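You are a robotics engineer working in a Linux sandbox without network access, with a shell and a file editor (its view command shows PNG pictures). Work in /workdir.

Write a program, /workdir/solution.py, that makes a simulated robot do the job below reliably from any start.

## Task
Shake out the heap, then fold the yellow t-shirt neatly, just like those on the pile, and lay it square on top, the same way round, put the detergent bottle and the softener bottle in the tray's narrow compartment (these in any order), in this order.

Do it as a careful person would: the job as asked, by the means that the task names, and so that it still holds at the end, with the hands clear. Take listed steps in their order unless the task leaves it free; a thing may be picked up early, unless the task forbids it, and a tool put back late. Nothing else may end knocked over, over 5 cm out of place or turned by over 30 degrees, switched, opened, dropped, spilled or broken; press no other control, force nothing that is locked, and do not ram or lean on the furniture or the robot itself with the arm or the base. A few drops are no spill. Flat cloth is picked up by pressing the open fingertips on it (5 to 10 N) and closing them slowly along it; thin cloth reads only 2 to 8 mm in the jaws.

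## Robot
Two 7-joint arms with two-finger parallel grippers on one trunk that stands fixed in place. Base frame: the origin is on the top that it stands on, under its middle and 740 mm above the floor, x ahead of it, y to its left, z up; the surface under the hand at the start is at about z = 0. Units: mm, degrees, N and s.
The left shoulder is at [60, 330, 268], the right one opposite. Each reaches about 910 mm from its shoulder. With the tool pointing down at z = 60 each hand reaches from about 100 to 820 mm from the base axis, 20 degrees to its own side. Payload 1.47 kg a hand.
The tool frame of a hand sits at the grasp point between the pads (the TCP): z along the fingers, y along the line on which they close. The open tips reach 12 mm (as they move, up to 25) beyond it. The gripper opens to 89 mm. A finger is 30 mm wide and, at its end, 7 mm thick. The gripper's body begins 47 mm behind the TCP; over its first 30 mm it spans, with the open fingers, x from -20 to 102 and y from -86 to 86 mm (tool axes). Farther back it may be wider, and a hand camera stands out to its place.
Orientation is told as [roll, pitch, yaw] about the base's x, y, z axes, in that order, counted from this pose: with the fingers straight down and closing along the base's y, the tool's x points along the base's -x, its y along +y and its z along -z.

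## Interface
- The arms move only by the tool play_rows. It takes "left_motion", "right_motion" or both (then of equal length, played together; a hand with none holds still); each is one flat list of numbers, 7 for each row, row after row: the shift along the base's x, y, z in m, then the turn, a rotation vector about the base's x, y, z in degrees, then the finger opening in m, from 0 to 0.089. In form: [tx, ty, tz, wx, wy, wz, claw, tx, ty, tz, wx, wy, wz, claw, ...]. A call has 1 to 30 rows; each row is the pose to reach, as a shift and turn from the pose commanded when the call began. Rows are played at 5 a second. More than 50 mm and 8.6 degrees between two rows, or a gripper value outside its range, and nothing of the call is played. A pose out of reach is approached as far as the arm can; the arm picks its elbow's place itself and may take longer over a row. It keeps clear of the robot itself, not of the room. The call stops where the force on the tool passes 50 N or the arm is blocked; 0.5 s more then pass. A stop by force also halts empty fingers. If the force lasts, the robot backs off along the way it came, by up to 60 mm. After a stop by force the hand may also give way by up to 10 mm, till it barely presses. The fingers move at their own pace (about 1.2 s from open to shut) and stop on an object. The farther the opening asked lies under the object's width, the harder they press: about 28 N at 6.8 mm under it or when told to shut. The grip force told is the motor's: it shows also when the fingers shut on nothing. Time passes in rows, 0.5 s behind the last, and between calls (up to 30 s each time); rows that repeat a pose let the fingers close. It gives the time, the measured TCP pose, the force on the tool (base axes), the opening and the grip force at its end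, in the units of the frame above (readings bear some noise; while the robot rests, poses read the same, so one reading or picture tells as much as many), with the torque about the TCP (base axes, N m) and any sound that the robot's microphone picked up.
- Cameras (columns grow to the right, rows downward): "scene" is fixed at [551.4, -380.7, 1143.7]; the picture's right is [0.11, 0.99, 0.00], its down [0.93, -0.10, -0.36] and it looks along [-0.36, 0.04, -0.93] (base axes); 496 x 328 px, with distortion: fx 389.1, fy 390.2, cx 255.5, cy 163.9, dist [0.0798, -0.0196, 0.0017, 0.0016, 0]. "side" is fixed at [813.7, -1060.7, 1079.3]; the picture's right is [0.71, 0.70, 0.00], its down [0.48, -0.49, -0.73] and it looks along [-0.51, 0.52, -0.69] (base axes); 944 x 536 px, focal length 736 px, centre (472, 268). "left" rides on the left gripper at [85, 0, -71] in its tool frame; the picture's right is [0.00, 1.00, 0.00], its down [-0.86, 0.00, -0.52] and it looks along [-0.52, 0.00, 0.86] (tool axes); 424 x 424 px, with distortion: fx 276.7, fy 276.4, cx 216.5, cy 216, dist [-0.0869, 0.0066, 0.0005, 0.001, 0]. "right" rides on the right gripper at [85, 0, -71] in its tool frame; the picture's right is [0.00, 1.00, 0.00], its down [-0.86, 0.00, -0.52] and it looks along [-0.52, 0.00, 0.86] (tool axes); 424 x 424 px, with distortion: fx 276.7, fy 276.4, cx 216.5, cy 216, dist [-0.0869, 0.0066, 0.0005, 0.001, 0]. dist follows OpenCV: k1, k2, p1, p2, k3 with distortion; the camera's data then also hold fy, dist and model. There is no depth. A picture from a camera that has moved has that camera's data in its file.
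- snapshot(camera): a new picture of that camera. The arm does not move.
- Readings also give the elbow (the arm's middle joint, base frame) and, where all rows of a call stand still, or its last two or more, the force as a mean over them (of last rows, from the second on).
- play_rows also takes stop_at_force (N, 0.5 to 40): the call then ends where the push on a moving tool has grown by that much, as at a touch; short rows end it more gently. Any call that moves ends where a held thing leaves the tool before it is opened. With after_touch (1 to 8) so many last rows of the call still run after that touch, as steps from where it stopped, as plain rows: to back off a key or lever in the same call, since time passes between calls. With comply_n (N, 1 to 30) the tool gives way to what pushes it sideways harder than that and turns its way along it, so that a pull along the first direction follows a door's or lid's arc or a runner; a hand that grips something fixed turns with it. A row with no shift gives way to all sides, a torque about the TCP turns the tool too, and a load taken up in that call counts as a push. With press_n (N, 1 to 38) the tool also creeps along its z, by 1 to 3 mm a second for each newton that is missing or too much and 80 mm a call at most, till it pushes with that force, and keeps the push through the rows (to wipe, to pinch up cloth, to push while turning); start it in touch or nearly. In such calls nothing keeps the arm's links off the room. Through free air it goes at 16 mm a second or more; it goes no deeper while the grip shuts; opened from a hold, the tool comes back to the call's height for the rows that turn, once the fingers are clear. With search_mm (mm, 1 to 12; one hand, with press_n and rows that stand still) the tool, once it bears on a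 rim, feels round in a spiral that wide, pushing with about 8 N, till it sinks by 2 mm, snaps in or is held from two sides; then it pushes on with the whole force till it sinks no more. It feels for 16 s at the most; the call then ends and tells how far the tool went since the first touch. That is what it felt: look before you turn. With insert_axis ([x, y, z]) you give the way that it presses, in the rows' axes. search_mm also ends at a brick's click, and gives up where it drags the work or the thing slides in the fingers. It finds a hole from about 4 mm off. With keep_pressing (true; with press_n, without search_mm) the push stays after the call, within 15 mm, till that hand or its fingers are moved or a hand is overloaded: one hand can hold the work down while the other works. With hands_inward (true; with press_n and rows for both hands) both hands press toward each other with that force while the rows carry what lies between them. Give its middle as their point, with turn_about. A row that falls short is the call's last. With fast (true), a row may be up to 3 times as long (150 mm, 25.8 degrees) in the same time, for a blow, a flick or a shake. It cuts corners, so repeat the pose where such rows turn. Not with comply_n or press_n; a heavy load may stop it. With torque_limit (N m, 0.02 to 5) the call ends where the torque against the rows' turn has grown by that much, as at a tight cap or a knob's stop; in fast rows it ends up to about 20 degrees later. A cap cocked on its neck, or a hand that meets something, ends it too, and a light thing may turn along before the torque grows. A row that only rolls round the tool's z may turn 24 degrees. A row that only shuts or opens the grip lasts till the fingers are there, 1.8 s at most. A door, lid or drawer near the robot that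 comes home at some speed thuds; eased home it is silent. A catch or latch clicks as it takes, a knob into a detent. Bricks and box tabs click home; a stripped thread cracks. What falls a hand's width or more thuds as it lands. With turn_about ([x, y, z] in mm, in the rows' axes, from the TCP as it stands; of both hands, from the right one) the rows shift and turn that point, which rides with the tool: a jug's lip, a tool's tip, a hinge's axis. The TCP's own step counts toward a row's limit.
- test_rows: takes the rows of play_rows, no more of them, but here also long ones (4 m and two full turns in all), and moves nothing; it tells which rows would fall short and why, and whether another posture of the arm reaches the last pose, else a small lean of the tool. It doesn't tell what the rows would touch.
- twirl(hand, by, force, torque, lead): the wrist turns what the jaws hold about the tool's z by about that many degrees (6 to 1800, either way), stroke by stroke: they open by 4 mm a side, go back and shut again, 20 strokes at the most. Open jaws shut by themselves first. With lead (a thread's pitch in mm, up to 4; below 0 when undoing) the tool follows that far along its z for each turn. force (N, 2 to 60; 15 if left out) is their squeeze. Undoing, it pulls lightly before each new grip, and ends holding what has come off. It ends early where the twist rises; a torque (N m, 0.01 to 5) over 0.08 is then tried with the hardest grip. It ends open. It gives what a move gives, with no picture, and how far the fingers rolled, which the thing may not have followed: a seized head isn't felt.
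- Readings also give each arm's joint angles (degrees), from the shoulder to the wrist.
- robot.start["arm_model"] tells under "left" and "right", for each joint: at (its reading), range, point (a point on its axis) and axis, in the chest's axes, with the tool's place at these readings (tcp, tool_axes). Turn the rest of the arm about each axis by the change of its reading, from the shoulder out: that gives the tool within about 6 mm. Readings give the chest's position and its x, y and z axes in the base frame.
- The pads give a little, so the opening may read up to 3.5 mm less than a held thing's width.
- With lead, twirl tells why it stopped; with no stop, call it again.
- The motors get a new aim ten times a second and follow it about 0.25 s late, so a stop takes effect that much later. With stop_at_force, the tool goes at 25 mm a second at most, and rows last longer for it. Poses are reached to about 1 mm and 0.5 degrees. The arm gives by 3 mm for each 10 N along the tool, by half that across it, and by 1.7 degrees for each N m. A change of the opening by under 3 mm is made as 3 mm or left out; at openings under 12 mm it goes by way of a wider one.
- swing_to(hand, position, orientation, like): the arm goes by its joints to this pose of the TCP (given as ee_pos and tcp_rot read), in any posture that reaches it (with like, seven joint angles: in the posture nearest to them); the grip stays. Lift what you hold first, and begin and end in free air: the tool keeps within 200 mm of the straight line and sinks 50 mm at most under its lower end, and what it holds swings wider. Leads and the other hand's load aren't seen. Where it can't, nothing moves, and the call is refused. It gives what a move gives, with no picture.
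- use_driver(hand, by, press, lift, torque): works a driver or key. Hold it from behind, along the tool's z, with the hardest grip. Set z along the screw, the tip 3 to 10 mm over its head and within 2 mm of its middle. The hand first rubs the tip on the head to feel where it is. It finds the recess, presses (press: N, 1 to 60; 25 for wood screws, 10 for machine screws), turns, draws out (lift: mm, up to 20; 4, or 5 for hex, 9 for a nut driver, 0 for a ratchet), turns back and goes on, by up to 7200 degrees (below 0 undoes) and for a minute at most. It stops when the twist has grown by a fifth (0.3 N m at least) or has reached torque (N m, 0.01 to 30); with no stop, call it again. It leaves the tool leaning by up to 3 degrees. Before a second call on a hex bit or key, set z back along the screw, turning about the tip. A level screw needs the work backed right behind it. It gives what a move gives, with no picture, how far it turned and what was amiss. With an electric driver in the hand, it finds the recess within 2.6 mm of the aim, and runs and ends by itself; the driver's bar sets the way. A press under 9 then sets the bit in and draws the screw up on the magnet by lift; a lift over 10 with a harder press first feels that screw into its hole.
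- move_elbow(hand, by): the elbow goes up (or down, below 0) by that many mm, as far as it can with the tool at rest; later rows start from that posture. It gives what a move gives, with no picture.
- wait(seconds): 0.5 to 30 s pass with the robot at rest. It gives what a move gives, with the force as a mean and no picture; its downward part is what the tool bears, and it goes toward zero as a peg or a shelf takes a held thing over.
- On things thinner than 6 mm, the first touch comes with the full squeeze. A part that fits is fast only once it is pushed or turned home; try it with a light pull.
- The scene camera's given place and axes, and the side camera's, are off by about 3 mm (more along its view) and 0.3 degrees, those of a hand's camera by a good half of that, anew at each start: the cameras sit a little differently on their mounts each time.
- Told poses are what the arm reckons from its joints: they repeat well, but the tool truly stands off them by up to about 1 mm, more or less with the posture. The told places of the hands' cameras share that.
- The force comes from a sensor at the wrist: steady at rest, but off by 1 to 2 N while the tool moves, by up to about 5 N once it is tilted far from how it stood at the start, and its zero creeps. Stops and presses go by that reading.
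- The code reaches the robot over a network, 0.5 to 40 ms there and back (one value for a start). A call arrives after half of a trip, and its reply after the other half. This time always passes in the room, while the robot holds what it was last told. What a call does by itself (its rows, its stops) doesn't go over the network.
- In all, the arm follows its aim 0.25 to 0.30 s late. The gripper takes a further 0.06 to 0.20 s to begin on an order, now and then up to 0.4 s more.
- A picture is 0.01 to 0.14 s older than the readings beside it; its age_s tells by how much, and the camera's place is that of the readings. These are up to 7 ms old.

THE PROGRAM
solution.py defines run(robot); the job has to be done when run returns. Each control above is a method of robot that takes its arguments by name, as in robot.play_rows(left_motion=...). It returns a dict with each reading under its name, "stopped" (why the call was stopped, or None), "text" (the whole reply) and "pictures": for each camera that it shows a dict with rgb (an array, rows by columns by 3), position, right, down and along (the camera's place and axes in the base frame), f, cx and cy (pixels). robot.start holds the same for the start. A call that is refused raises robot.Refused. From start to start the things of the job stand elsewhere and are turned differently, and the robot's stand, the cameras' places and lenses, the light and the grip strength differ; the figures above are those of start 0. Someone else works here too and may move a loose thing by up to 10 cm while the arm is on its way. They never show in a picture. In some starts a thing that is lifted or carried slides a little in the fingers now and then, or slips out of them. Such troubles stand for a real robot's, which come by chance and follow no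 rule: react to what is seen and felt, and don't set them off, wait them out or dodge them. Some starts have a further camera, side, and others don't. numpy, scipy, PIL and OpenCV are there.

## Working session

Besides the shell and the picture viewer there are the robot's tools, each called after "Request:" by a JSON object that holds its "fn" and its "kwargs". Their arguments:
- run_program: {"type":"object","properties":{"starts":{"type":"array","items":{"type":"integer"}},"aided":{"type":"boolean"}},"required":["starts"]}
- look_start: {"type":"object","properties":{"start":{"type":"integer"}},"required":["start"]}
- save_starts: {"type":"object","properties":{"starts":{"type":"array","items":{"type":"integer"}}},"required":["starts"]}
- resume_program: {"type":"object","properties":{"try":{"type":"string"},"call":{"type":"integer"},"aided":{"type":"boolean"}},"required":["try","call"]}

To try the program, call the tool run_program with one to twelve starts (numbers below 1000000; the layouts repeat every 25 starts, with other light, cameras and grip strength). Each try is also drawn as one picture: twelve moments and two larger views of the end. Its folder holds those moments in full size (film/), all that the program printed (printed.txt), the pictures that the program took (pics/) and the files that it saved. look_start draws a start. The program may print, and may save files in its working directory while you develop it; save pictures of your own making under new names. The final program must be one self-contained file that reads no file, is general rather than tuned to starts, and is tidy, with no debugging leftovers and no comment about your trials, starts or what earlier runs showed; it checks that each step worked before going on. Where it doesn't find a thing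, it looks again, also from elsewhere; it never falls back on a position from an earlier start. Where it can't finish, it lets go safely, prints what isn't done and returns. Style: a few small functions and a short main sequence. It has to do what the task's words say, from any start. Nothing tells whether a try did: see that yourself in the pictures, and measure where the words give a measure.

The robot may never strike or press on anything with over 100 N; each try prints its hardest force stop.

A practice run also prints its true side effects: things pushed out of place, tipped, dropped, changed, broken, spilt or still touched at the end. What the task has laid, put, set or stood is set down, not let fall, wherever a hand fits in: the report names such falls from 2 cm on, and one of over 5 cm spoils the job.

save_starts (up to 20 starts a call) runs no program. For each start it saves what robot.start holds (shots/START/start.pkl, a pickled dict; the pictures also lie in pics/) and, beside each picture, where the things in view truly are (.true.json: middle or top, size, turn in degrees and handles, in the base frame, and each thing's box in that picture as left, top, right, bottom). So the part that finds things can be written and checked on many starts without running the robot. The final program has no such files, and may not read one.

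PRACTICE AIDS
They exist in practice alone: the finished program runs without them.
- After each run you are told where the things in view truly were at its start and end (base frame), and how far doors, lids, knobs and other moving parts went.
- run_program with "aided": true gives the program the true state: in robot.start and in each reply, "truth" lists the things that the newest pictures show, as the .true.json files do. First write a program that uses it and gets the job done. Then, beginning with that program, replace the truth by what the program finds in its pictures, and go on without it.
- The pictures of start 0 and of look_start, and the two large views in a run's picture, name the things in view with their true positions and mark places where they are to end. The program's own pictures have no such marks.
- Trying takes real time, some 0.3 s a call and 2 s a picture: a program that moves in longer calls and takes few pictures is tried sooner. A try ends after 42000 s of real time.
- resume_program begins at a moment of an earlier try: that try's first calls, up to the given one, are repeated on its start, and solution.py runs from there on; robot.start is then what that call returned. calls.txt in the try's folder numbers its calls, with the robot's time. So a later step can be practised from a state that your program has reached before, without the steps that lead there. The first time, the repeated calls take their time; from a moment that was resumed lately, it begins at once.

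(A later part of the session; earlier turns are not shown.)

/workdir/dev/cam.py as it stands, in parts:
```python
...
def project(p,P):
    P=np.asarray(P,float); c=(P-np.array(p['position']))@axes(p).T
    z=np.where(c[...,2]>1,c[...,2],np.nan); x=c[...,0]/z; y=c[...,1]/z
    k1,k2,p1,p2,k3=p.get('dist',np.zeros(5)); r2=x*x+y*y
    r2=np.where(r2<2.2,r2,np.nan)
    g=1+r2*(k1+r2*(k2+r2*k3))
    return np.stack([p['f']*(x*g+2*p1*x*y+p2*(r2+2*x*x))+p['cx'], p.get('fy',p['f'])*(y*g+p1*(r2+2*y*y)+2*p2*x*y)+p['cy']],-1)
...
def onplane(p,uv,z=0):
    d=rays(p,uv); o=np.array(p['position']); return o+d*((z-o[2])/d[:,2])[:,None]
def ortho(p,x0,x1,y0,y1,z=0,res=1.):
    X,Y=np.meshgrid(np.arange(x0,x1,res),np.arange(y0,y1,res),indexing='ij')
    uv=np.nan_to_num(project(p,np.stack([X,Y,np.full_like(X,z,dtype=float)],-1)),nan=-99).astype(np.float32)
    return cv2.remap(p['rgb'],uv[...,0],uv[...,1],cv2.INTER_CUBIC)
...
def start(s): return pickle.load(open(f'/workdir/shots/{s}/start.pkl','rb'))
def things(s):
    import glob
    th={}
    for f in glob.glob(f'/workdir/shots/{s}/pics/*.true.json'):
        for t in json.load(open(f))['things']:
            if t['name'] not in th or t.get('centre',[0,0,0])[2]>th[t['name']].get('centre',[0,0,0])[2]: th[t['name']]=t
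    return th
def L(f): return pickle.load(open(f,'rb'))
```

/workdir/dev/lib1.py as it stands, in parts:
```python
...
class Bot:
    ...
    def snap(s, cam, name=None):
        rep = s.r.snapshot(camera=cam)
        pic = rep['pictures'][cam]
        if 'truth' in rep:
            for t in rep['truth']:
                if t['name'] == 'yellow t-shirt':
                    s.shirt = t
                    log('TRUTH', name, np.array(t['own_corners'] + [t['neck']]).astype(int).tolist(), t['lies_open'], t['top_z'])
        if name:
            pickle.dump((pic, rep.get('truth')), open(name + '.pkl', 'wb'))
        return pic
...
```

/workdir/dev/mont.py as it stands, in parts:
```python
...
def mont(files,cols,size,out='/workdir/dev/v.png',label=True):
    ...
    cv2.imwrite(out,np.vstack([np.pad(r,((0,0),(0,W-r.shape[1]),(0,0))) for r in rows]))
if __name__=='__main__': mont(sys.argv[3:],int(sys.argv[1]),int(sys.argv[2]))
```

Request:
{"fn": "run_program", "kwargs": {"starts": [0,1,2,3,4,5,6,7,8,9,10,11], "aided": true}}

```text
start 0: the program ran to its end; ended at 54 s after 29 calls; force stops 0; side effects: none; picture: runs/006_start0/film.png
truly, at the start (base frame, mm): yellow t-shirt middle [-52.0, -624.0, 32.0], its own corners (two of the hem, then the upper outer ends) [[24.0, -647.0, 1.0], [-47.0, -629.0, 1.0], [-65.0, -514.0, 1.0], [-27.0, -715.0, 1.0]], the middle of its top edge [-123.0, -573.0, 5.0], 21% lying open; detergent bottle middle [376.0, -640.0, 64.0], turned 95.0 degrees; tray's narrow compartment top [198.0, 102.0, 4.0], turned 100.0 degrees; softener bottle middle [278.0, -657.0, 64.0], turned 106.0 degrees; folded yellow t-shirt middle [367.0, 134.0, 35.0], turned 101.0 degrees; folded yellow t-shirt middle [359.0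, 127.0, 14.0], turned 100.0 degrees; brown offer tray middle [325.0, 125.0, 8.0], turned 100.0 degrees
truly, at the end (base frame, mm): yellow t-shirt middle [279.0, -274.0, 7.0], its own corners (two of the hem, then the upper outer ends) [[430.0, -465.0, 2.0], [480.0, -177.0, 2.0], [214.0, -18.0, 21.0], [213.0, -443.0, 14.0]], the middle of its top edge [305.0, -242.0, 6.0], 63% lying open; detergent bottle middle [376.0, -640.0, 64.0], turned 95.0 degrees; tray's narrow compartment top [187.0, 99.0, 4.0], turned 99.0 degrees; softener bottle middle [278.0, -657.0, 64.0], turned 106.0 degrees; folded yellow t-shirt middle [357.0, 128.0, 35.0], turned 99.0 degrees; folded yellow t-shirt middle [349.0, 120.0, 14.0], turned 98.0 degrees; brown offer tray middle [314.0, 119.0, 8.0], turned 99.0 degrees
truly, parts that move: door lever turns from 0 (shut) to 40 (open) degrees: -0 at the start, -0 to -0 on the way, -0 at the end

start 1: the program ran to its end; ended at 44 s after 28 calls; force stops 0; side effects: none; picture: runs/006_start1/film.png
truly, at the start (base frame, mm): yellow t-shirt middle [-12.0, -678.0, 32.0], its own corners (two of the hem, then the upper outer ends) [[65.0, -661.0, 1.0], [-5.0, -680.0, 1.0], [-77.0, -588.0, 1.0], [54.0, -745.0, 1.0]], the middle of its top edge [-99.0, -668.0, 5.0], 20% lying open; detergent bottle middle [380.0, -658.0, 64.0], turned 109.0 degrees; tray's narrow compartment top [204.0, 181.0, 4.0], turned 84.0 degrees; softener bottle middle [265.0, -627.0, 64.0], turned 61.0 degrees; folded yellow t-shirt middle [375.0, 166.0, 35.0], turned 85.0 degrees; folded yellow t-shirt middle [369.0, 170.0, 14.0], turned 84.0 degrees; brown offer tray middle [332.0, 169.0, 8.0], turned 84.0 degrees
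truly, at the end (base frame, mm): yellow t-shirt middle [273.0, -290.0, 6.0], its own corners (two of the hem, then the upper outer ends) [[426.0, -495.0, 2.0], [482.0, -175.0, 8.0], [194.0, -39.0, 7.0], [198.0, -434.0, 23.0]], the middle of its top edge [295.0, -254.0, 6.0], 65% lying open; detergent bottle middle [380.0, -658.0, 64.0], turned 109.0 degrees; tray's narrow compartment top [204.0, 181.0, 4.0], turned 84.0 degrees; softener bottle middle [265.0, -627.0, 64.0], turned 61.0 degrees; folded yellow t-shirt middle [375.0, 166.0, 35.0], turned 85.0 degrees; folded yellow t-shirt middle [369.0, 170.0, 14.0], turned 84.0 degrees; brown offer tray middle [332.0, 169.0, 8.0], turned 84.0 degrees
truly, parts that move: door lever turns from 0 (shut) to 40 (open) degrees: -0 at the start, -0 to -0 on the way, -0 at the end

start 2: the program ran to its end; ended at 51 s after 26 calls; force stops 0; side effects: none; picture: runs/006_start2/film.png
truly, at the start (base frame, mm): yellow t-shirt middle [-25.0, -558.0, 32.0], its own corners (two of the hem, then the upper outer ends) [[54.0, -569.0, 1.0], [-19.0, -562.0, 1.0], [-54.0, -451.0, 1.0], [14.0, -644.0, 1.0]], the middle of its top edge [-103.0, -518.0, 5.0], 21% lying open; detergent bottle middle [439.0, -654.0, 64.0], turned 101.0 degrees; tray's narrow compartment top [215.0, 173.0, 4.0], turned 90.0 degrees; softener bottle middle [309.0, -655.0, 64.0], turned 109.0 degrees; folded yellow t-shirt middle [387.0, 174.0, 35.0], turned 90.0 degrees; folded yellow t-shirt middle [380.0, 173.0, 14.0], turned 89.0 degrees; brown offer tray middle [344.0, 173.0, 8.0], turned 90.0 degrees
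truly, at the end (base frame, mm): yellow t-shirt middle [342.0, -254.0, 10.0], its own corners (two of the hem, then the upper outer ends) [[423.0, -360.0, 2.0], [406.0, -307.0, 2.0], [456.0, -56.0, 8.0], [199.0, -349.0, 1.0]], the middle of its top edge [236.0, -125.0, 22.0], 66% lying open; detergent bottle middle [439.0, -654.0, 64.0], turned 101.0 degrees; tray's narrow compartment top [215.0, 173.0, 4.0], turned 90.0 degrees; softener bottle middle [309.0, -655.0, 64.0], turned 109.0 degrees; folded yellow t-shirt middle [387.0, 174.0, 35.0], turned 90.0 degrees; folded yellow t-shirt middle [380.0, 173.0, 14.0], turned 89.0 degrees; brown offer tray middle [344.0, 173.0, 8.0], turned 90.0 degrees

start 3: the program ran to its end; ended at 51 s after 30 calls; force stops 0; side effects: none; picture: runs/006_start3/film.png
truly, at the start (base frame, mm): yellow t-shirt middle [37.0, -564.0, 32.0], its own corners (two of the hem, then the upper outer ends) [[116.0, -567.0, 1.0], [43.0, -568.0, 1.0], [-2.0, -461.0, 1.0], [84.0, -646.0, 1.0]], the middle of its top edge [-44.0, -533.0, 5.0], 21% lying open; detergent bottle middle [531.0, -630.0, 64.0], turned 75.0 degrees; tray's narrow compartment top [300.0, 149.0, 4.0], turned 95.0 degrees; softener bottle middle [439.0, -651.0, 64.0], turned 98.0 degrees; folded yellow t-shirt middle [471.0, 166.0, 35.0], turned 96.0 degrees; brown offer tray middle [428.0, 161.0, 8.0], turned 95.0 degrees; folded yellow t-shirt middle [463.0, 161.0, 14.0], turned 95.0 degrees
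truly, at the end (base frame, mm): yellow t-shirt middle [287.0, -294.0, 6.0], its own corners (two of the hem, then the upper outer ends) [[348.0, -255.0, 8.0], [187.0, -58.0, 12.0], [484.0, -175.0, 4.0], [211.0, -445.0, 12.0]], the middle of its top edge [410.0, -422.0, 4.0], 64% lying open; detergent bottle middle [531.0, -630.0, 64.0], turned 75.0 degrees; tray's narrow compartment top [300.0, 149.0, 4.0], turned 95.0 degrees; softener bottle middle [439.0, -651.0, 64.0], turned 98.0 degrees; folded yellow t-shirt middle [471.0, 166.0, 35.0], turned 96.0 degrees; brown offer tray middle [428.0, 161.0, 8.0], turned 95.0 degrees; folded yellow t-shirt middle [463.0, 161.0, 14.0], turned 95.0 degrees; red dishcloth middle [83.0, 152.0, 20.0], its own corners [[126.0, 86.0, 1.0], [146.0, 216.0, 20.0], [106.0, 203.0, 34.0], [-11.0, 130.0, 1.0]], 28% lying open

start 4: the program ran to its end; ended at 50 s after 28 calls; force stops 0; side effects: none; picture: runs/006_start4/film.png
truly, at the start (base frame, mm): yellow t-shirt middle [72.0, -638.0, 32.0], its own corners (two of the hem, then the upper outer ends) [[151.0, -631.0, 1.0], [79.0, -642.0, 1.0], [19.0, -542.0, 1.0], [130.0, -713.0, 1.0]], the middle of its top edge [-12.0, -619.0, 5.0], 21% lying open; detergent bottle middle [539.0, -629.0, 64.0], turned 75.0 degrees; tray's narrow compartment top [296.0, 155.0, 4.0], turned 92.0 degrees; softener bottle middle [355.0, -641.0, 64.0], turned 111.0 degrees; folded yellow t-shirt middle [468.0, 162.0, 35.0], turned 92.0 degrees; folded yellow t-shirt middle [459.0, 159.0, 14.0], turned 91.0 degrees; brown offer tray middle [425.0, 159.0, 8.0], turned 92.0 degrees; door lever middle [-222.0, -1011.0, 281.0], turned to -0.0 degrees (shut 0.0,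 open 40.0)
truly, at the end (base frame, mm): yellow t-shirt middle [283.0, -281.0, 6.0], its own corners (two of the hem, then the upper outer ends) [[432.0, -491.0, 2.0], [493.0, -177.0, 13.0], [211.0, -21.0, 19.0], [197.0, -426.0, 21.0]], the middle of its top edge [311.0, -248.0, 6.0], 66% lying open; detergent bottle middle [539.0, -629.0, 64.0], turned 75.0 degrees; tray's narrow compartment top [296.0, 155.0, 4.0], turned 92.0 degrees; softener bottle middle [355.0, -641.0, 64.0], turned 111.0 degrees; folded yellow t-shirt middle [468.0, 162.0, 35.0], turned 92.0 degrees; brown offer tray middle [425.0, 159.0, 8.0], turned 92.0 degrees; folded yellow t-shirt middle [459.0, 159.0, 14.0], turned 91.0 degrees; red dishcloth middle [83.0, 152.0, 20.0], its own corners [[126.0, 86.0, 1.0], [146.0, 217.0, 20.0], [106.0, 203.0, 34.0], [-11.0, 130.0, 1.0]], 28% lying open
truly, parts that move: door lever turns from 0 (shut) to 40 (open) degrees: -0 at the start, -0 to -0 on the way, -0 at the end

start 5: the program ran to its end; ended at 59 s after 29 calls; force stops 0; side effects: none; picture: runs/006_start5/film.png
truly, at the start (base frame, mm): yellow t-shirt middle [66.0, -649.0, 32.0], its own corners (two of the hem, then the upper outer ends) [[144.0, -635.0, 1.0], [73.0, -651.0, 1.0], [5.0, -557.0, 1.0], [130.0, -718.0, 1.0]], the middle of its top edge [-20.0, -636.0, 5.0], 20% lying open; detergent bottle middle [513.0, -639.0, 64.0], turned 114.0 degrees; tray's narrow compartment top [293.0, 143.0, 4.0], turned 90.0 degrees; softener bottle middle [374.0, -628.0, 64.0], turned 98.0 degrees; folded yellow t-shirt middle [465.0, 146.0, 35.0], turned 91.0 degrees; brown offer tray middle [422.0, 144.0, 8.0], turned 90.0 degrees; folded yellow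 t-shirt middle [458.0, 145.0, 14.0], turned 90.0 degrees
truly, at the end (base frame, mm): yellow t-shirt middle [294.0, -293.0, 7.0], its own corners (two of the hem, then the upper outer ends) [[474.0, -460.0, 2.0], [496.0, -158.0, 12.0], [182.0, -51.0, 10.0], [213.0, -449.0, 7.0]], the middle of its top edge [303.0, -260.0, 2.0], 68% lying open; detergent bottle middle [513.0, -639.0, 64.0], turned 114.0 degrees; tray's narrow compartment top [293.0, 143.0, 4.0], turned 90.0 degrees; softener bottle middle [374.0, -628.0, 64.0], turned 98.0 degrees; folded yellow t-shirt middle [465.0, 146.0, 35.0], turned 91.0 degrees; folded yellow t-shirt middle [458.0, 145.0, 14.0], turned 90.0 degrees; brown offer tray middle [422.0, 144.0, 8.0], turned 90.0 degrees; red dishcloth middle [83.0, 152.0, 20.0], its own corners [[126.0, 86.0, 1.0], [146.0, 217.0, 20.0], [106.0, 203.0, 34.0], [-11.0, 130.0, 1.0]], 28% lying open
truly, parts that move: door lever turns from 0 (shut) to 40 (open) degrees: -0 at the start, -0 to -0 on the way, -0 at the end

start 6: the program ran to its end; ended at 49 s after 26 calls; force stops 0; side effects: none; picture: runs/006_start6/film.png
truly, at the start (base frame, mm): yellow t-shirt middle [44.0, -648.0, 32.0], its own corners (two of the hem, then the upper outer ends) [[123.0, -647.0, 1.0], [50.0, -652.0, 1.0], [-2.0, -548.0, 1.0], [95.0, -727.0, 1.0]], the middle of its top edge [-39.0, -622.0, 5.0], 21% lying open; detergent bottle middle [423.0, -660.0, 64.0], turned 79.0 degrees; tray's narrow compartment top [198.0, 204.0, 4.0], turned 78.0 degrees; softener bottle middle [287.0, -651.0, 64.0], turned 97.0 degrees; folded yellow t-shirt middle [366.0, 168.0, 35.0], turned 78.0 degrees; folded yellow t-shirt middle [360.0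, 174.0, 14.0], turned 77.0 degrees; brown offer tray middle [324.0, 176.0, 8.0], turned 78.0 degrees
truly, at the end (base frame, mm): yellow t-shirt middle [311.0, -237.0, 8.0], its own corners (two of the hem, then the upper outer ends) [[219.0, -89.0, 12.0], [385.0, 2.0, 2.0], [394.0, -257.0, 1.0], [206.0, -338.0, 12.0]], the middle of its top edge [381.0, -414.0, 2.0], 70% lying open; detergent bottle middle [423.0, -660.0, 64.0], turned 79.0 degrees; tray's narrow compartment top [198.0, 204.0, 4.0], turned 78.0 degrees; softener bottle middle [287.0, -651.0, 64.0], turned 97.0 degrees; folded yellow t-shirt middle [366.0, 168.0, 35.0], turned 78.0 degrees; folded yellow t-shirt middle [360.0, 174.0, 14.0], turned 77.0 degrees; brown offer tray middle [324.0, 176.0, 8.0], turned 78.0 degrees

start 7: the program ran to its end; ended at 46 s after 25 calls; force stops 0; side effects: none; picture: runs/006_start7/film.png
truly, at the start (base frame, mm): yellow t-shirt middle [91.0, -563.0, 32.0], its own corners (two of the hem, then the upper outer ends) [[165.0, -591.0, 1.0], [95.0, -569.0, 1.0], [85.0, -453.0, 1.0], [110.0, -656.0, 1.0]], the middle of its top edge [23.0, -509.0, 5.0], 21% lying open; detergent bottle middle [557.0, -633.0, 64.0], turned 75.0 degrees; tray's narrow compartment top [303.0, 153.0, 4.0], turned 84.0 degrees; softener bottle middle [368.0, -634.0, 64.0], turned 87.0 degrees; folded yellow t-shirt middle [474.0, 137.0, 35.0], turned 84.0 degrees; folded yellow t-shirt middle [468.0, 141.0, 14.0], turned 83.0 degrees; brown offer tray middle [431.0, 140.0, 8.0], turned 84.0 degrees; door lever middle [-222.0, -1011.0, 281.0], turned to -0.0 degrees (shut 0.0, open 40.0)
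truly, at the end (base frame, mm): yellow t-shirt middle [274.0, -245.0, 7.0], its own corners (two of the hem, then the upper outer ends) [[423.0, -460.0, 2.0], [493.0, -150.0, 12.0], [219.0, 10.0, 22.0], [195.0, -405.0, 8.0]], the middle of its top edge [277.0, -189.0, 6.0], 69% lying open; detergent bottle middle [557.0, -633.0, 64.0], turned 75.0 degrees; tray's narrow compartment top [303.0, 153.0, 4.0], turned 84.0 degrees; softener bottle middle [368.0, -634.0, 64.0], turned 87.0 degrees; folded yellow t-shirt middle [474.0, 137.0, 35.0], turned 84.0 degrees; brown offer tray middle [431.0, 140.0, 8.0], turned 84.0 degrees; folded yellow t-shirt middle [468.0, 141.0, 14.0], turned 83.0 degrees; red dishcloth middle [83.0, 152.0, 20.0], its own corners [[126.0, 86.0, 1.0], [146.0, 217.0, 20.0], [106.0, 203.0, 34.0], [-11.0, 130.0, 1.0]], 28% lying open
truly, parts that move: door lever turns from 0 (shut) to 40 (open) degrees: -0 at the start, -0 to -0 on the way, -0 at the end

start 8: the program ran to its end; ended at 47 s after 28 calls; force stops 0; side effects: none; picture: runs/006_start8/film.png
truly, at the start (base frame, mm): yellow t-shirt middle [52.0, -559.0, 32.0], its own corners (two of the hem, then the upper outer ends) [[130.0, -575.0, 1.0], [57.0, -564.0, 1.0], [29.0, -451.0, 1.0], [85.0, -648.0, 1.0]], the middle of its top edge [-24.0, -516.0, 5.0], 21% lying open; detergent bottle middle [506.0, -631.0, 64.0], turned 84.0 degrees; tray's narrow compartment top [310.0, 144.0, 4.0], turned 86.0 degrees; softener bottle middle [387.0, -647.0, 64.0], turned 79.0 degrees; folded yellow t-shirt middle [482.0, 133.0, 35.0], turned 86.0 degrees; brown offer tray middle [438.0, 135.0, 8.0], turned 86.0 degrees; folded yellow t-shirt middle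 [475.0, 136.0, 14.0], turned 85.0 degrees
truly, at the end (base frame, mm): yellow t-shirt middle [299.0, -291.0, 7.0], its own corners (two of the hem, then the upper outer ends) [[466.0, -469.0, 2.0], [504.0, -164.0, 11.0], [197.0, -36.0, 10.0], [219.0, -447.0, 1.0]], the middle of its top edge [311.0, -254.0, 2.0], 68% lying open; detergent bottle middle [506.0, -631.0, 64.0], turned 84.0 degrees; tray's narrow compartment top [310.0, 144.0, 4.0], turned 86.0 degrees; softener bottle middle [387.0, -647.0, 64.0], turned 79.0 degrees; folded yellow t-shirt middle [482.0, 133.0, 35.0], turned 86.0 degrees; brown offer tray middle [438.0, 135.0, 8.0], turned 86.0 degrees; folded yellow t-shirt middle [475.0, 136.0, 14.0], turned 85.0 degrees; red dishcloth middle [83.0, 152.0, 20.0], its own corners [[126.0, 86.0, 1.0], [146.0, 216.0, 20.0], [106.0, 203.0, 34.0], [-11.0, 130.0, 1.0]], 28% lying open

start 9: the program ran to its end; ended at 51 s after 29 calls; force stops 0; side effects: none; picture: runs/006_start9/film.png
truly, at the start (base frame, mm): yellow t-shirt middle [-62.0, -656.0, 32.0], its own corners (two of the hem, then the upper outer ends) [[16.0, -641.0, 1.0], [-55.0, -658.0, 1.0], [-123.0, -564.0, 1.0], [2.0, -725.0, 1.0]], the middle of its top edge [-148.0, -644.0, 5.0], 21% lying open; detergent bottle middle [394.0, -654.0, 64.0], turned 69.0 degrees; tray's narrow compartment top [211.0, 164.0, 4.0], turned 87.0 degrees; softener bottle middle [287.0, -659.0, 64.0], turned 89.0 degrees; folded yellow t-shirt middle [382.0, 155.0, 35.0], turned 87.0 degrees; folded yellow t-shirt middle [375.0, 157.0, 14.0], turned 86.0 degrees; brown offer tray middle [339.0, 156.0, 8.0], turned 87.0 degrees
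truly, at the end (base frame, mm): yellow t-shirt middle [281.0, -268.0, 6.0], its own corners (two of the hem, then the upper outer ends) [[428.0, -475.0, 2.0], [496.0, -161.0, 12.0], [203.0, -13.0, 10.0], [209.0, -429.0, 12.0]], the middle of its top edge [301.0, -234.0, 6.0], 66% lying open; detergent bottle middle [394.0, -654.0, 64.0], turned 69.0 degrees; tray's narrow compartment top [211.0, 164.0, 4.0], turned 87.0 degrees; softener bottle middle [287.0, -659.0, 64.0], turned 89.0 degrees; folded yellow t-shirt middle [382.0, 155.0, 35.0], turned 87.0 degrees; folded yellow t-shirt middle [375.0, 157.0, 14.0], turned 86.0 degrees; brown offer tray middle [339.0, 156.0, 8.0], turned 87.0 degrees
truly, parts that move: door lever turns from 0 (shut) to 40 (open) degrees: -0 at the start, -0 to -0 on the way, -0 at the end

start 10: the program ran to its end; ended at 45 s after 25 calls; force stops 0; side effects: none; picture: runs/006_start10/film.png
truly, at the start (base frame, mm): yellow t-shirt middle [-60.0, -575.0, 32.0], its own corners (two of the hem, then the upper outer ends) [[18.0, -563.0, 1.0], [-53.0, -577.0, 1.0], [-119.0, -481.0, 1.0], [2.0, -646.0, 1.0]], the middle of its top edge [-146.0, -560.0, 5.0], 21% lying open; detergent bottle middle [413.0, -630.0, 64.0], turned 62.0 degrees; tray's narrow compartment top [196.0, 191.0, 4.0], turned 83.0 degrees; softener bottle middle [294.0, -642.0, 64.0], turned 102.0 degrees; folded yellow t-shirt middle [367.0, 171.0, 35.0], turned 83.0 degrees; folded yellow t-shirt middle [361.0, 176.0, 14.0], turned 82.0 degrees; brown offer tray middle [324.0, 174.0, 8.0], turned 83.0 degrees
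truly, at the end (base frame, mm): yellow t-shirt middle [252.0, -180.0, 11.0], its own corners (two of the hem, then the upper outer ends) [[211.0, -119.0, 32.0], [365.0, -53.0, 2.0], [337.0, -79.0, 17.0], [195.0, -334.0, 24.0]], the middle of its top edge [246.0, -139.0, 20.0], 38% lying open; detergent bottle middle [413.0, -630.0, 64.0], turned 62.0 degrees; tray's narrow compartment top [196.0, 191.0, 4.0], turned 83.0 degrees; softener bottle middle [294.0, -642.0, 64.0], turned 102.0 degrees; folded yellow t-shirt middle [367.0, 171.0, 35.0], turned 83.0 degrees; folded yellow t-shirt middle [361.0, 176.0, 14.0], turned 82.0 degrees; brown offer tray middle [324.0, 174.0, 8.0], turned 83.0 degrees

start 11: the program ran to its end; ended at 52 s after 28 calls; force stops 0; side effects: none; picture: runs/006_start11/film.png
truly, at the start (base frame, mm): yellow t-shirt middle [-34.0, -647.0, 32.0], its own corners (two of the hem, then the upper outer ends) [[43.0, -627.0, 1.0], [-27.0, -649.0, 1.0], [-102.0, -560.0, 1.0], [35.0, -711.0, 1.0]], the middle of its top edge [-121.0, -641.0, 5.0], 20% lying open; detergent bottle middle [431.0, -633.0, 64.0], turned 59.0 degrees; tray's narrow compartment top [197.0, 164.0, 4.0], turned 88.0 degrees; softener bottle middle [290.0, -635.0, 64.0], turned 60.0 degrees; folded yellow t-shirt middle [369.0, 160.0, 35.0], turned 89.0 degrees; folded yellow t-shirt middle [362.0, 161.0, 14.0], turned 88.0 degrees; brown offer tray middle [326.0, 160.0, 8.0], turned 88.0 degrees
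truly, at the end (base frame, mm): yellow t-shirt middle [254.0, -165.0, 12.0], its own corners (two of the hem, then the upper outer ends) [[407.0, -184.0, 2.0], [227.0, -13.0, 12.0], [247.0, 39.0, 8.0], [217.0, -410.0, 4.0]], the middle of its top edge [293.0, -192.0, 2.0], 44% lying open; detergent bottle middle [431.0, -633.0, 64.0], turned 59.0 degrees; tray's narrow compartment top [197.0, 164.0, 4.0], turned 88.0 degrees; softener bottle middle [290.0, -635.0, 64.0], turned 60.0 degrees; folded yellow t-shirt middle [369.0, 160.0, 35.0], turned 89.0 degrees; folded yellow t-shirt middle [362.0, 161.0, 14.0], turned 88.0 degrees; brown offer tray middle [326.0, 160.0, 8.0], turned 88.0 degrees
truly, parts that move: door lever turns from 0 (shut) to 40 (open) degrees: -0 at the start, -0 to -0 on the way, -0 at the end
```

```bash
cd /workdir; for s in 0 1 2 3 4 5 6 7 8 9 10 11; do echo == $s; grep -hE "^(variant|STOP|TIME end|span|TRUTH flat )" runs/006_start$s/log.txt | tr '\n' ';'; echo; done; grep TIME runs/006_start0/log.txt | tr '\n' ';'
```

```text
== 0
variant 2 120;span 390 0.35;span 406 0.44999999999999996;span 422 1.0;span 438 1.85;span 454 3.0;TRUTH flat [[430, -465, 2], [480, -177, 2], [214, -18, 21], [213, -443, 14], [305, -242, 6]] 0.63 43.0;TIME end 54.1 1293;
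== 1
variant 2 180;span 390 0.3;span 406 0.8;span 422 1.5;span 438 3.3;TRUTH flat [[426, -495, 2], [482, -175, 8], [194, -39, 7], [198, -434, 23], [295, -254, 6]] 0.65 35.0;TIME end 44.3 1122;
== 2
variant 0 240;span 250 1.55;span 266 3.2;TRUTH flat [[423, -360, 2], [406, -307, 2], [456, -56, 8], [199, -349, 1], [236, -125, 22]] 0.66 39.0;TIME end 51.1 1264;
== 3
variant 1 120;span 390 0.5;span 406 0.55;span 422 0.8;span 438 1.2;span 454 1.7999999999999998;TRUTH flat [[348, -255, 8], [187, -58, 12], [484, -175, 4], [211, -445, 12], [410, -422, 4]] 0.64 41.0;TIME end 50.9 1265;
== 4
variant 2 180;span 390 0.6;span 406 1.15;span 422 1.65;span 438 2.5999999999999996;TRUTH flat [[432, -491, 2], [493, -177, 13], [211, -21, 19], [197, -426, 21], [311, -248, 6]] 0.66 33.0;TIME end 49.8 1267;
== 5
variant 2 240;span 390 0.3;span 406 0.55;span 422 1.1;span 438 1.85;span 454 3.15;TRUTH flat [[474, -460, 2], [496, -158, 12], [182, -51, 10], [213, -449, 7], [303, -260, 2]] 0.68 39.0;TIME end 58.9 1398;
== 6
variant 0 120;span 250 1.2999999999999998;span 266 3.3;TRUTH flat [[219, -89, 12], [385, 2, 2], [394, -257, 1], [206, -338, 12], [381, -414, 2]] 0.7 36.0;TIME end 48.8 1193;
== 7
variant 1 180;span 390 3.8;TRUTH flat [[423, -460, 2], [493, -150, 12], [219, 10, 22], [195, -405, 8], [277, -189, 6]] 0.69 31.0;TIME end 45.8 1143;
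== 8
variant 2 240;span 390 0.6000000000000001;span 406 0.5;span 422 1.1;span 438 2.45;TRUTH flat [[466, -469, 2], [504, -164, 11], [197, -36, 10], [219, -447, 1], [311, -254, 2]] 0.68 30.0;TIME end 46.7 1203;
== 9
variant 2 120;span 390 0.0;span 406 0.7;span 422 0.8;span 438 1.85;span 454 3.0;TRUTH flat [[428, -475, 2], [496, -161, 12], [203, -13, 10], [209, -429, 12], [301, -234, 6]] 0.66 45.0;TIME end 50.8 1250;
== 10
variant 0 180;span 250 2.15;TRUTH flat [[211, -119, 32], [365, -53, 2], [337, -79, 17], [195, -334, 24], [246, -139, 20]] 0.38 44.0;TIME end 44.9 1227;
== 11
variant 1 240;span 390 0.35;span 406 0.8;span 422 1.55;span 438 3.35;TRUTH flat [[407, -184, 2], [227, -13, 12], [247, 39, 8], [217, -410, 4], [293, -192, 2]] 0.44 47.0;TIME end 51.9 1371;
TIME down 6.7 31;TIME pinched 13.4 274;TIME lifted 18.8 414;TIME shaken 22.6 497;TIME dragged 27.6 612;TIME viewed 30.0 677;TIME down2 33.9 790;TIME pinched2 36.7 909;TIME up 39.5 981;TIME shaken2 45.8 1155;TIME laid 49.1 1241;TIME free 51.7 1286;TIME end 54.1 1293;
```

```bash
cd /workdir/dev; cat > top.py <<'E'
import sys
from cam import *
from mont import mont
def top(f,box=(80,620,-580,60),res=1.3,z=0,marks=True):
    try: p,tr=L(f)
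    except Exception: return np.zeros((int((box[1]-box[0])/res),int((box[3]-box[2])/res),3),np.uint8)
    im=ortho(p,*box,z=z,res=res)[:,:,::-1].copy()
    im=np.clip(255*(im/np.percentile(im,99.5))**0.8,0,255).astype(np.uint8)
    for t in (tr or []) if marks else []:
        if t['name']=='yellow t-shirt':
            for i,q in enumerate(t['own_corners']+[t['neck']]):
                q=onplane(p,[np.nan_to_num(project(p,q))],z)[0]
                u=(int((q[1]-box[2])/res),int((q[0]-box[0])/res)); cv2.circle(im,u,2,(255,0,0),-1); cv2.putText(im,str(i+1),u,0,0.45,(0,0,255),1)
    cv2.putText(im,f.split('/')[-2][4:]+' '+f.split('/')[-1][:-4],(3,14),0,0.5,(255,255,255),1)
    return im
if __name__=='__main__':
    run,names,starts,cols,size=sys.argv[1:6]
    box=tuple(map(float,sys.argv[6].split(','))) if len(sys.argv)>6 else (80,620,-580,60)
    res=max(box[1]-box[0],box[3]-box[2])/int(size)
    mont([top(f'/workdir/runs/{run}_start{s}/{n}.pkl',box,res) for s in starts.split(',') for n in names.split(',')],int(cols),int(size))
E
python3 top.py 006 flat 0,1,2,3,4,5,6,7,8,9,10,11 4 400; cp v.png v1.png; python3 top.py 006 drag 0,1,2,3,4,5,6,7,8,9,10,11 4 400 180,520,-450,60
```

```text
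(no output)
```

View /workdir/dev/v1.png

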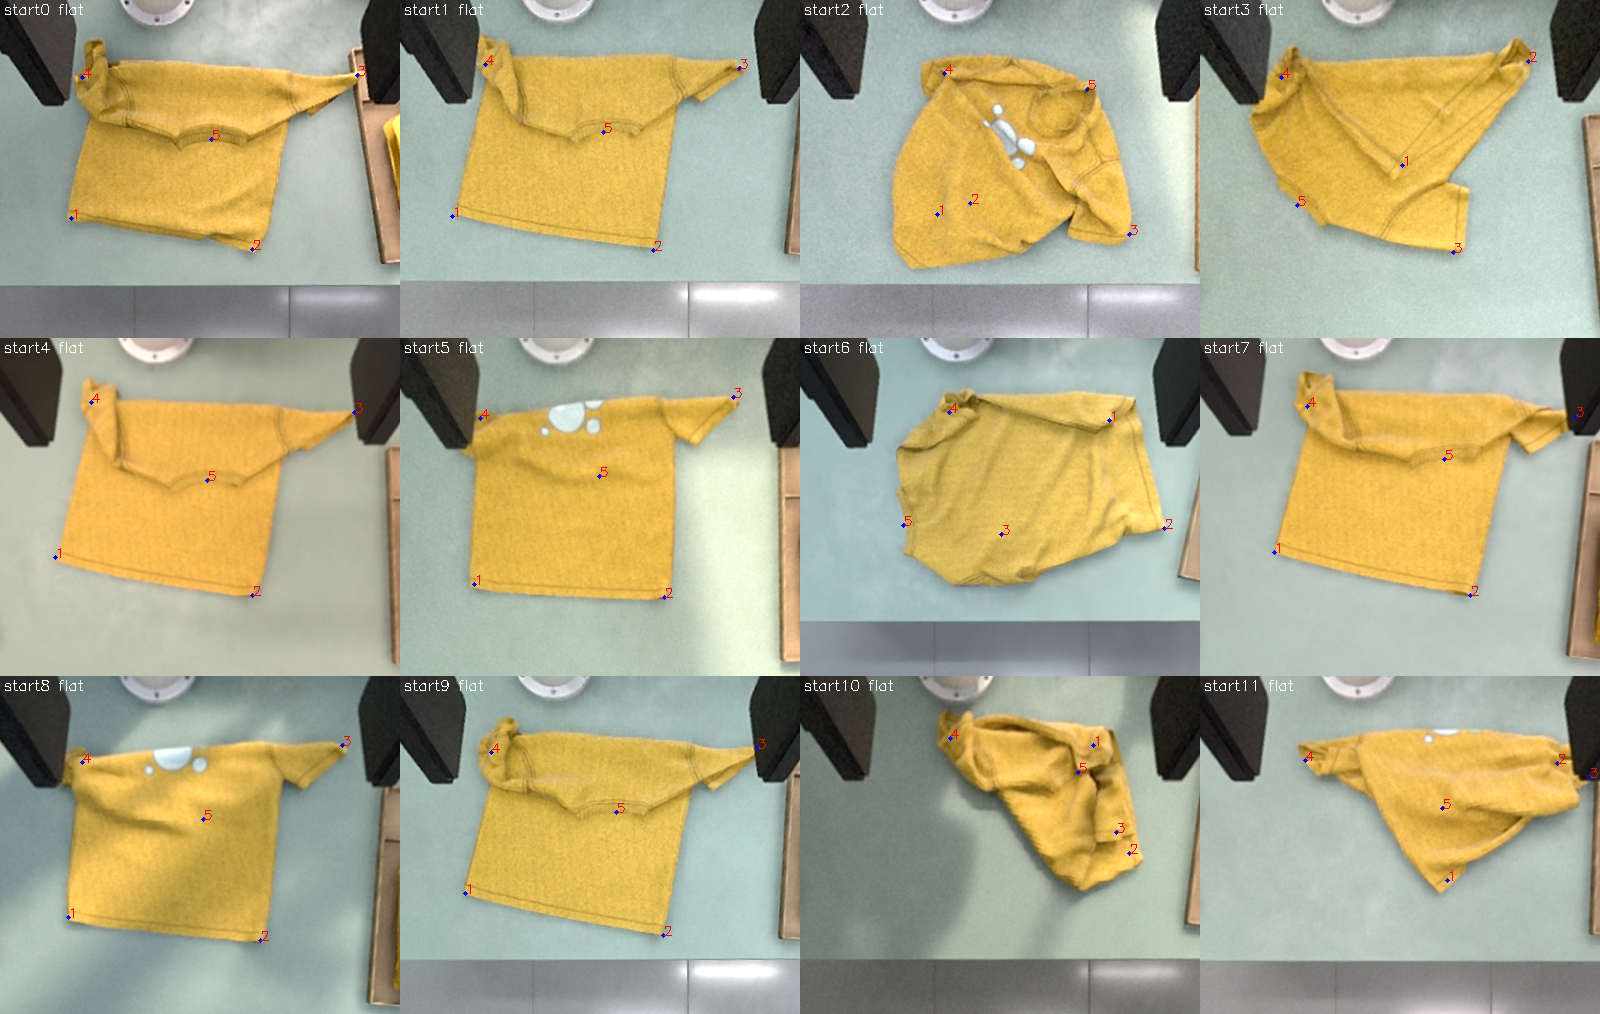

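View /workdir/dev/v.png

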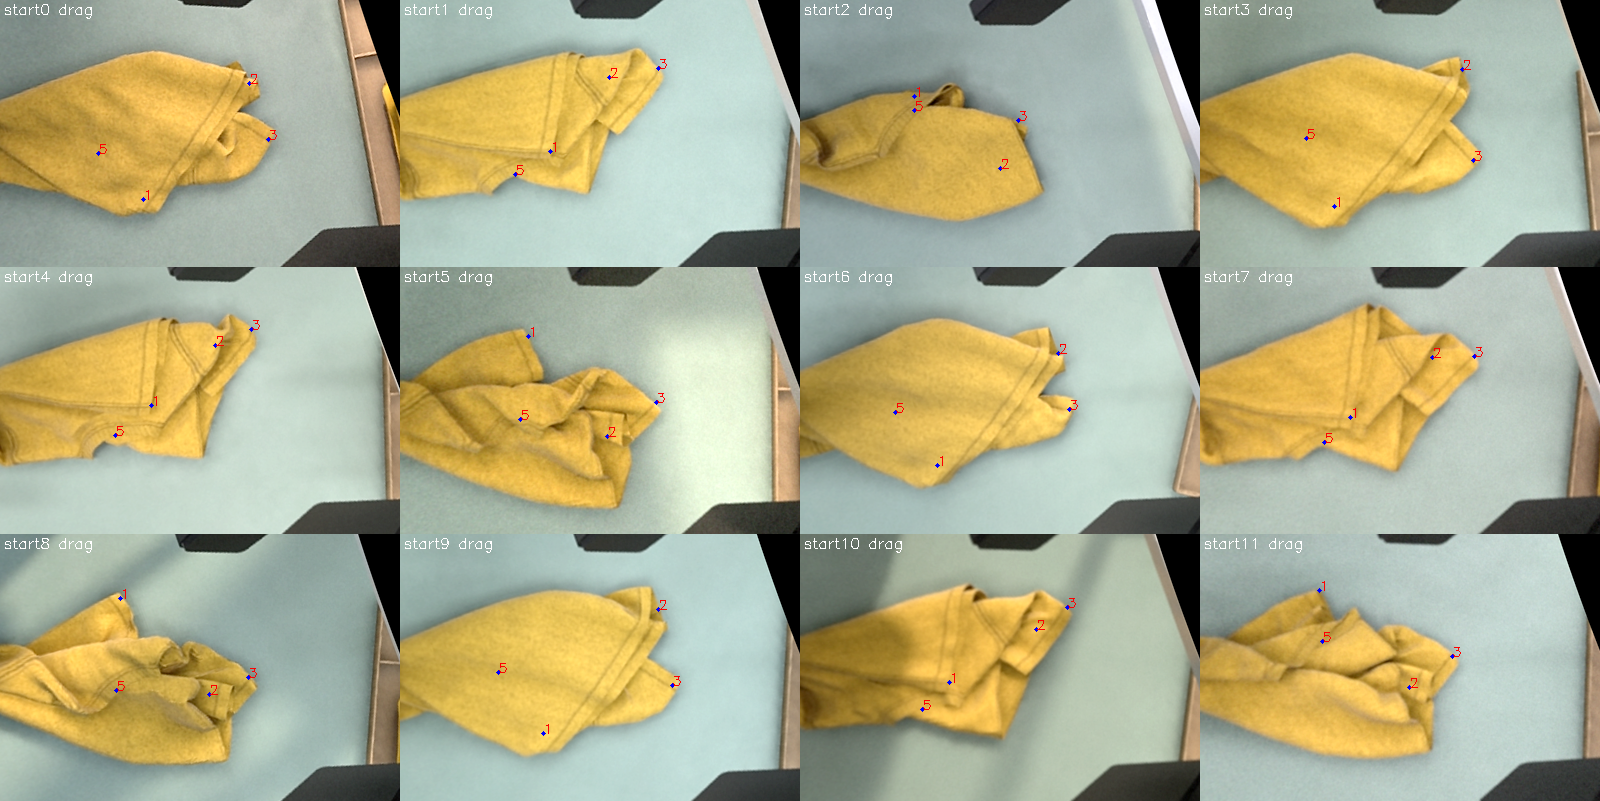

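```bash
cd /workdir/dev; python3 - <<'E'
from cam import *
np.set_printoptions(precision=2,suppress=True,linewidth=220)
def samp(p,P):
    uv=project(p,P)
    if np.isnan(uv).any() or not(3<uv[0]<p['rgb'].shape[1]-3 and 3<uv[1]<p['rgb'].shape[0]-3): return np.full(3,-1)
    u,v=uv.round().astype(int); return p['rgb'][v-1:v+2,u-1:u+2].reshape(-1,3).mean(0).astype(int)
for s in range(12):
    th=things(s); p,tr=L(f'../runs/006_start{s}/flat.pkl'); t=[t for t in tr if t['name']=='yellow t-shirt'][0]
    c=np.array(t['centre'],float); sc=start(s)['pictures']['scene']
    print(s,'hand shirt',samp(p,c+[30,0,0]),'table',samp(p,[150,-150,0]),'| scene heap',samp(sc,np.array(th['yellow t-shirt']['centre'])+[0,0,60]),'table',samp(sc,[350,-400,0]),'tray',samp(sc,th["tray's narrow compartment"]['top']),'pink',samp(sc,np.array(th['softener bottle']['centre'])+[0,0,30]),'cap',samp(sc,np.array(th['detergent bottle']['centre'])+[0,0,62]))
from mont import mont
ims=[]
for s in (0,1,4,5,8,10):
    p,tr=L(f'../runs/006_start{s}/hang.pkl'); ims.append(p['rgb'][:,:,::-1].copy())
for s in (0,1,4,5,8,10):
    ims.append(f'../runs/006_start{s}/two_side2.pkl@150,0,690,536')
mont(ims,6,270)
E
```

```text
0 hand shirt [115  87  25] table [147 149 142] | scene heap [101  84  24] table [101 119 117] tray [184 153 120] pink [128 124 131] cap [147 123  81]
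1 hand shirt [123  96  32] table [ 97 112 109] | scene heap [131 102  32] table [114 129 122] tray [142 115  91] pink [167 144 149] cap [172 136  78]
2 hand shirt [131  97  31] table [104 115 111] | scene heap [114  88  28] table [ 96 108 108] tray [186 145 108] pink [171 160 168] cap [143 115  68]
3 hand shirt [129  96  31] table [ 98 108 104] | scene heap [110  81  16] table [107 117 107] tray [136 108  84] pink [123  95  97] cap [143 112  59]
4 hand shirt [196 139  50] table [138 140 123] | scene heap [143 110  38] table [136 150 142] tray [147 119  88] pink [235 219 219] cap [161 130  77]
5 hand shirt [160 122  37] table [120 128 113] | scene heap [99 77 19] table [ 97 110 100] tray [175 136  94] pink [150 145 139] cap [144 110  53]
6 hand shirt [175 141  59] table [134 153 150] | scene heap [101  79  25] table [106 122 119] tray [151 123  94] pink [149 126 137] cap [148 119  72]
7 hand shirt [153 113  40] table [111 118 114] | scene heap [122  96  32] table [ 95 109 107] tray [128 105  83] pink [172 170 173] cap [153 122  64]
8 hand shirt [144 111  35] table [110 125 117] | scene heap [100  75  21] table [122 130 117] tray [125  95  71] pink [143 131 132] cap [153 111  58]
9 hand shirt [137 109  38] table [ 98 115 111] | scene heap [96 77 24] table [ 89 106 101] tray [123 105  86] pink [139 131 134] cap [136 110  58]
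10 hand shirt [198 146  50] table [151 155 133] | scene heap [103  75  18] table [84 90 81] tray [174 132  94] pink [151 138 131] cap [127  93  44]
11 hand shirt [143 106  38] table [107 115 111] | scene heap [123  91  32] table [109 118 114] tray [129  99  78] pink [191 179 182] cap [156 126  90]
```

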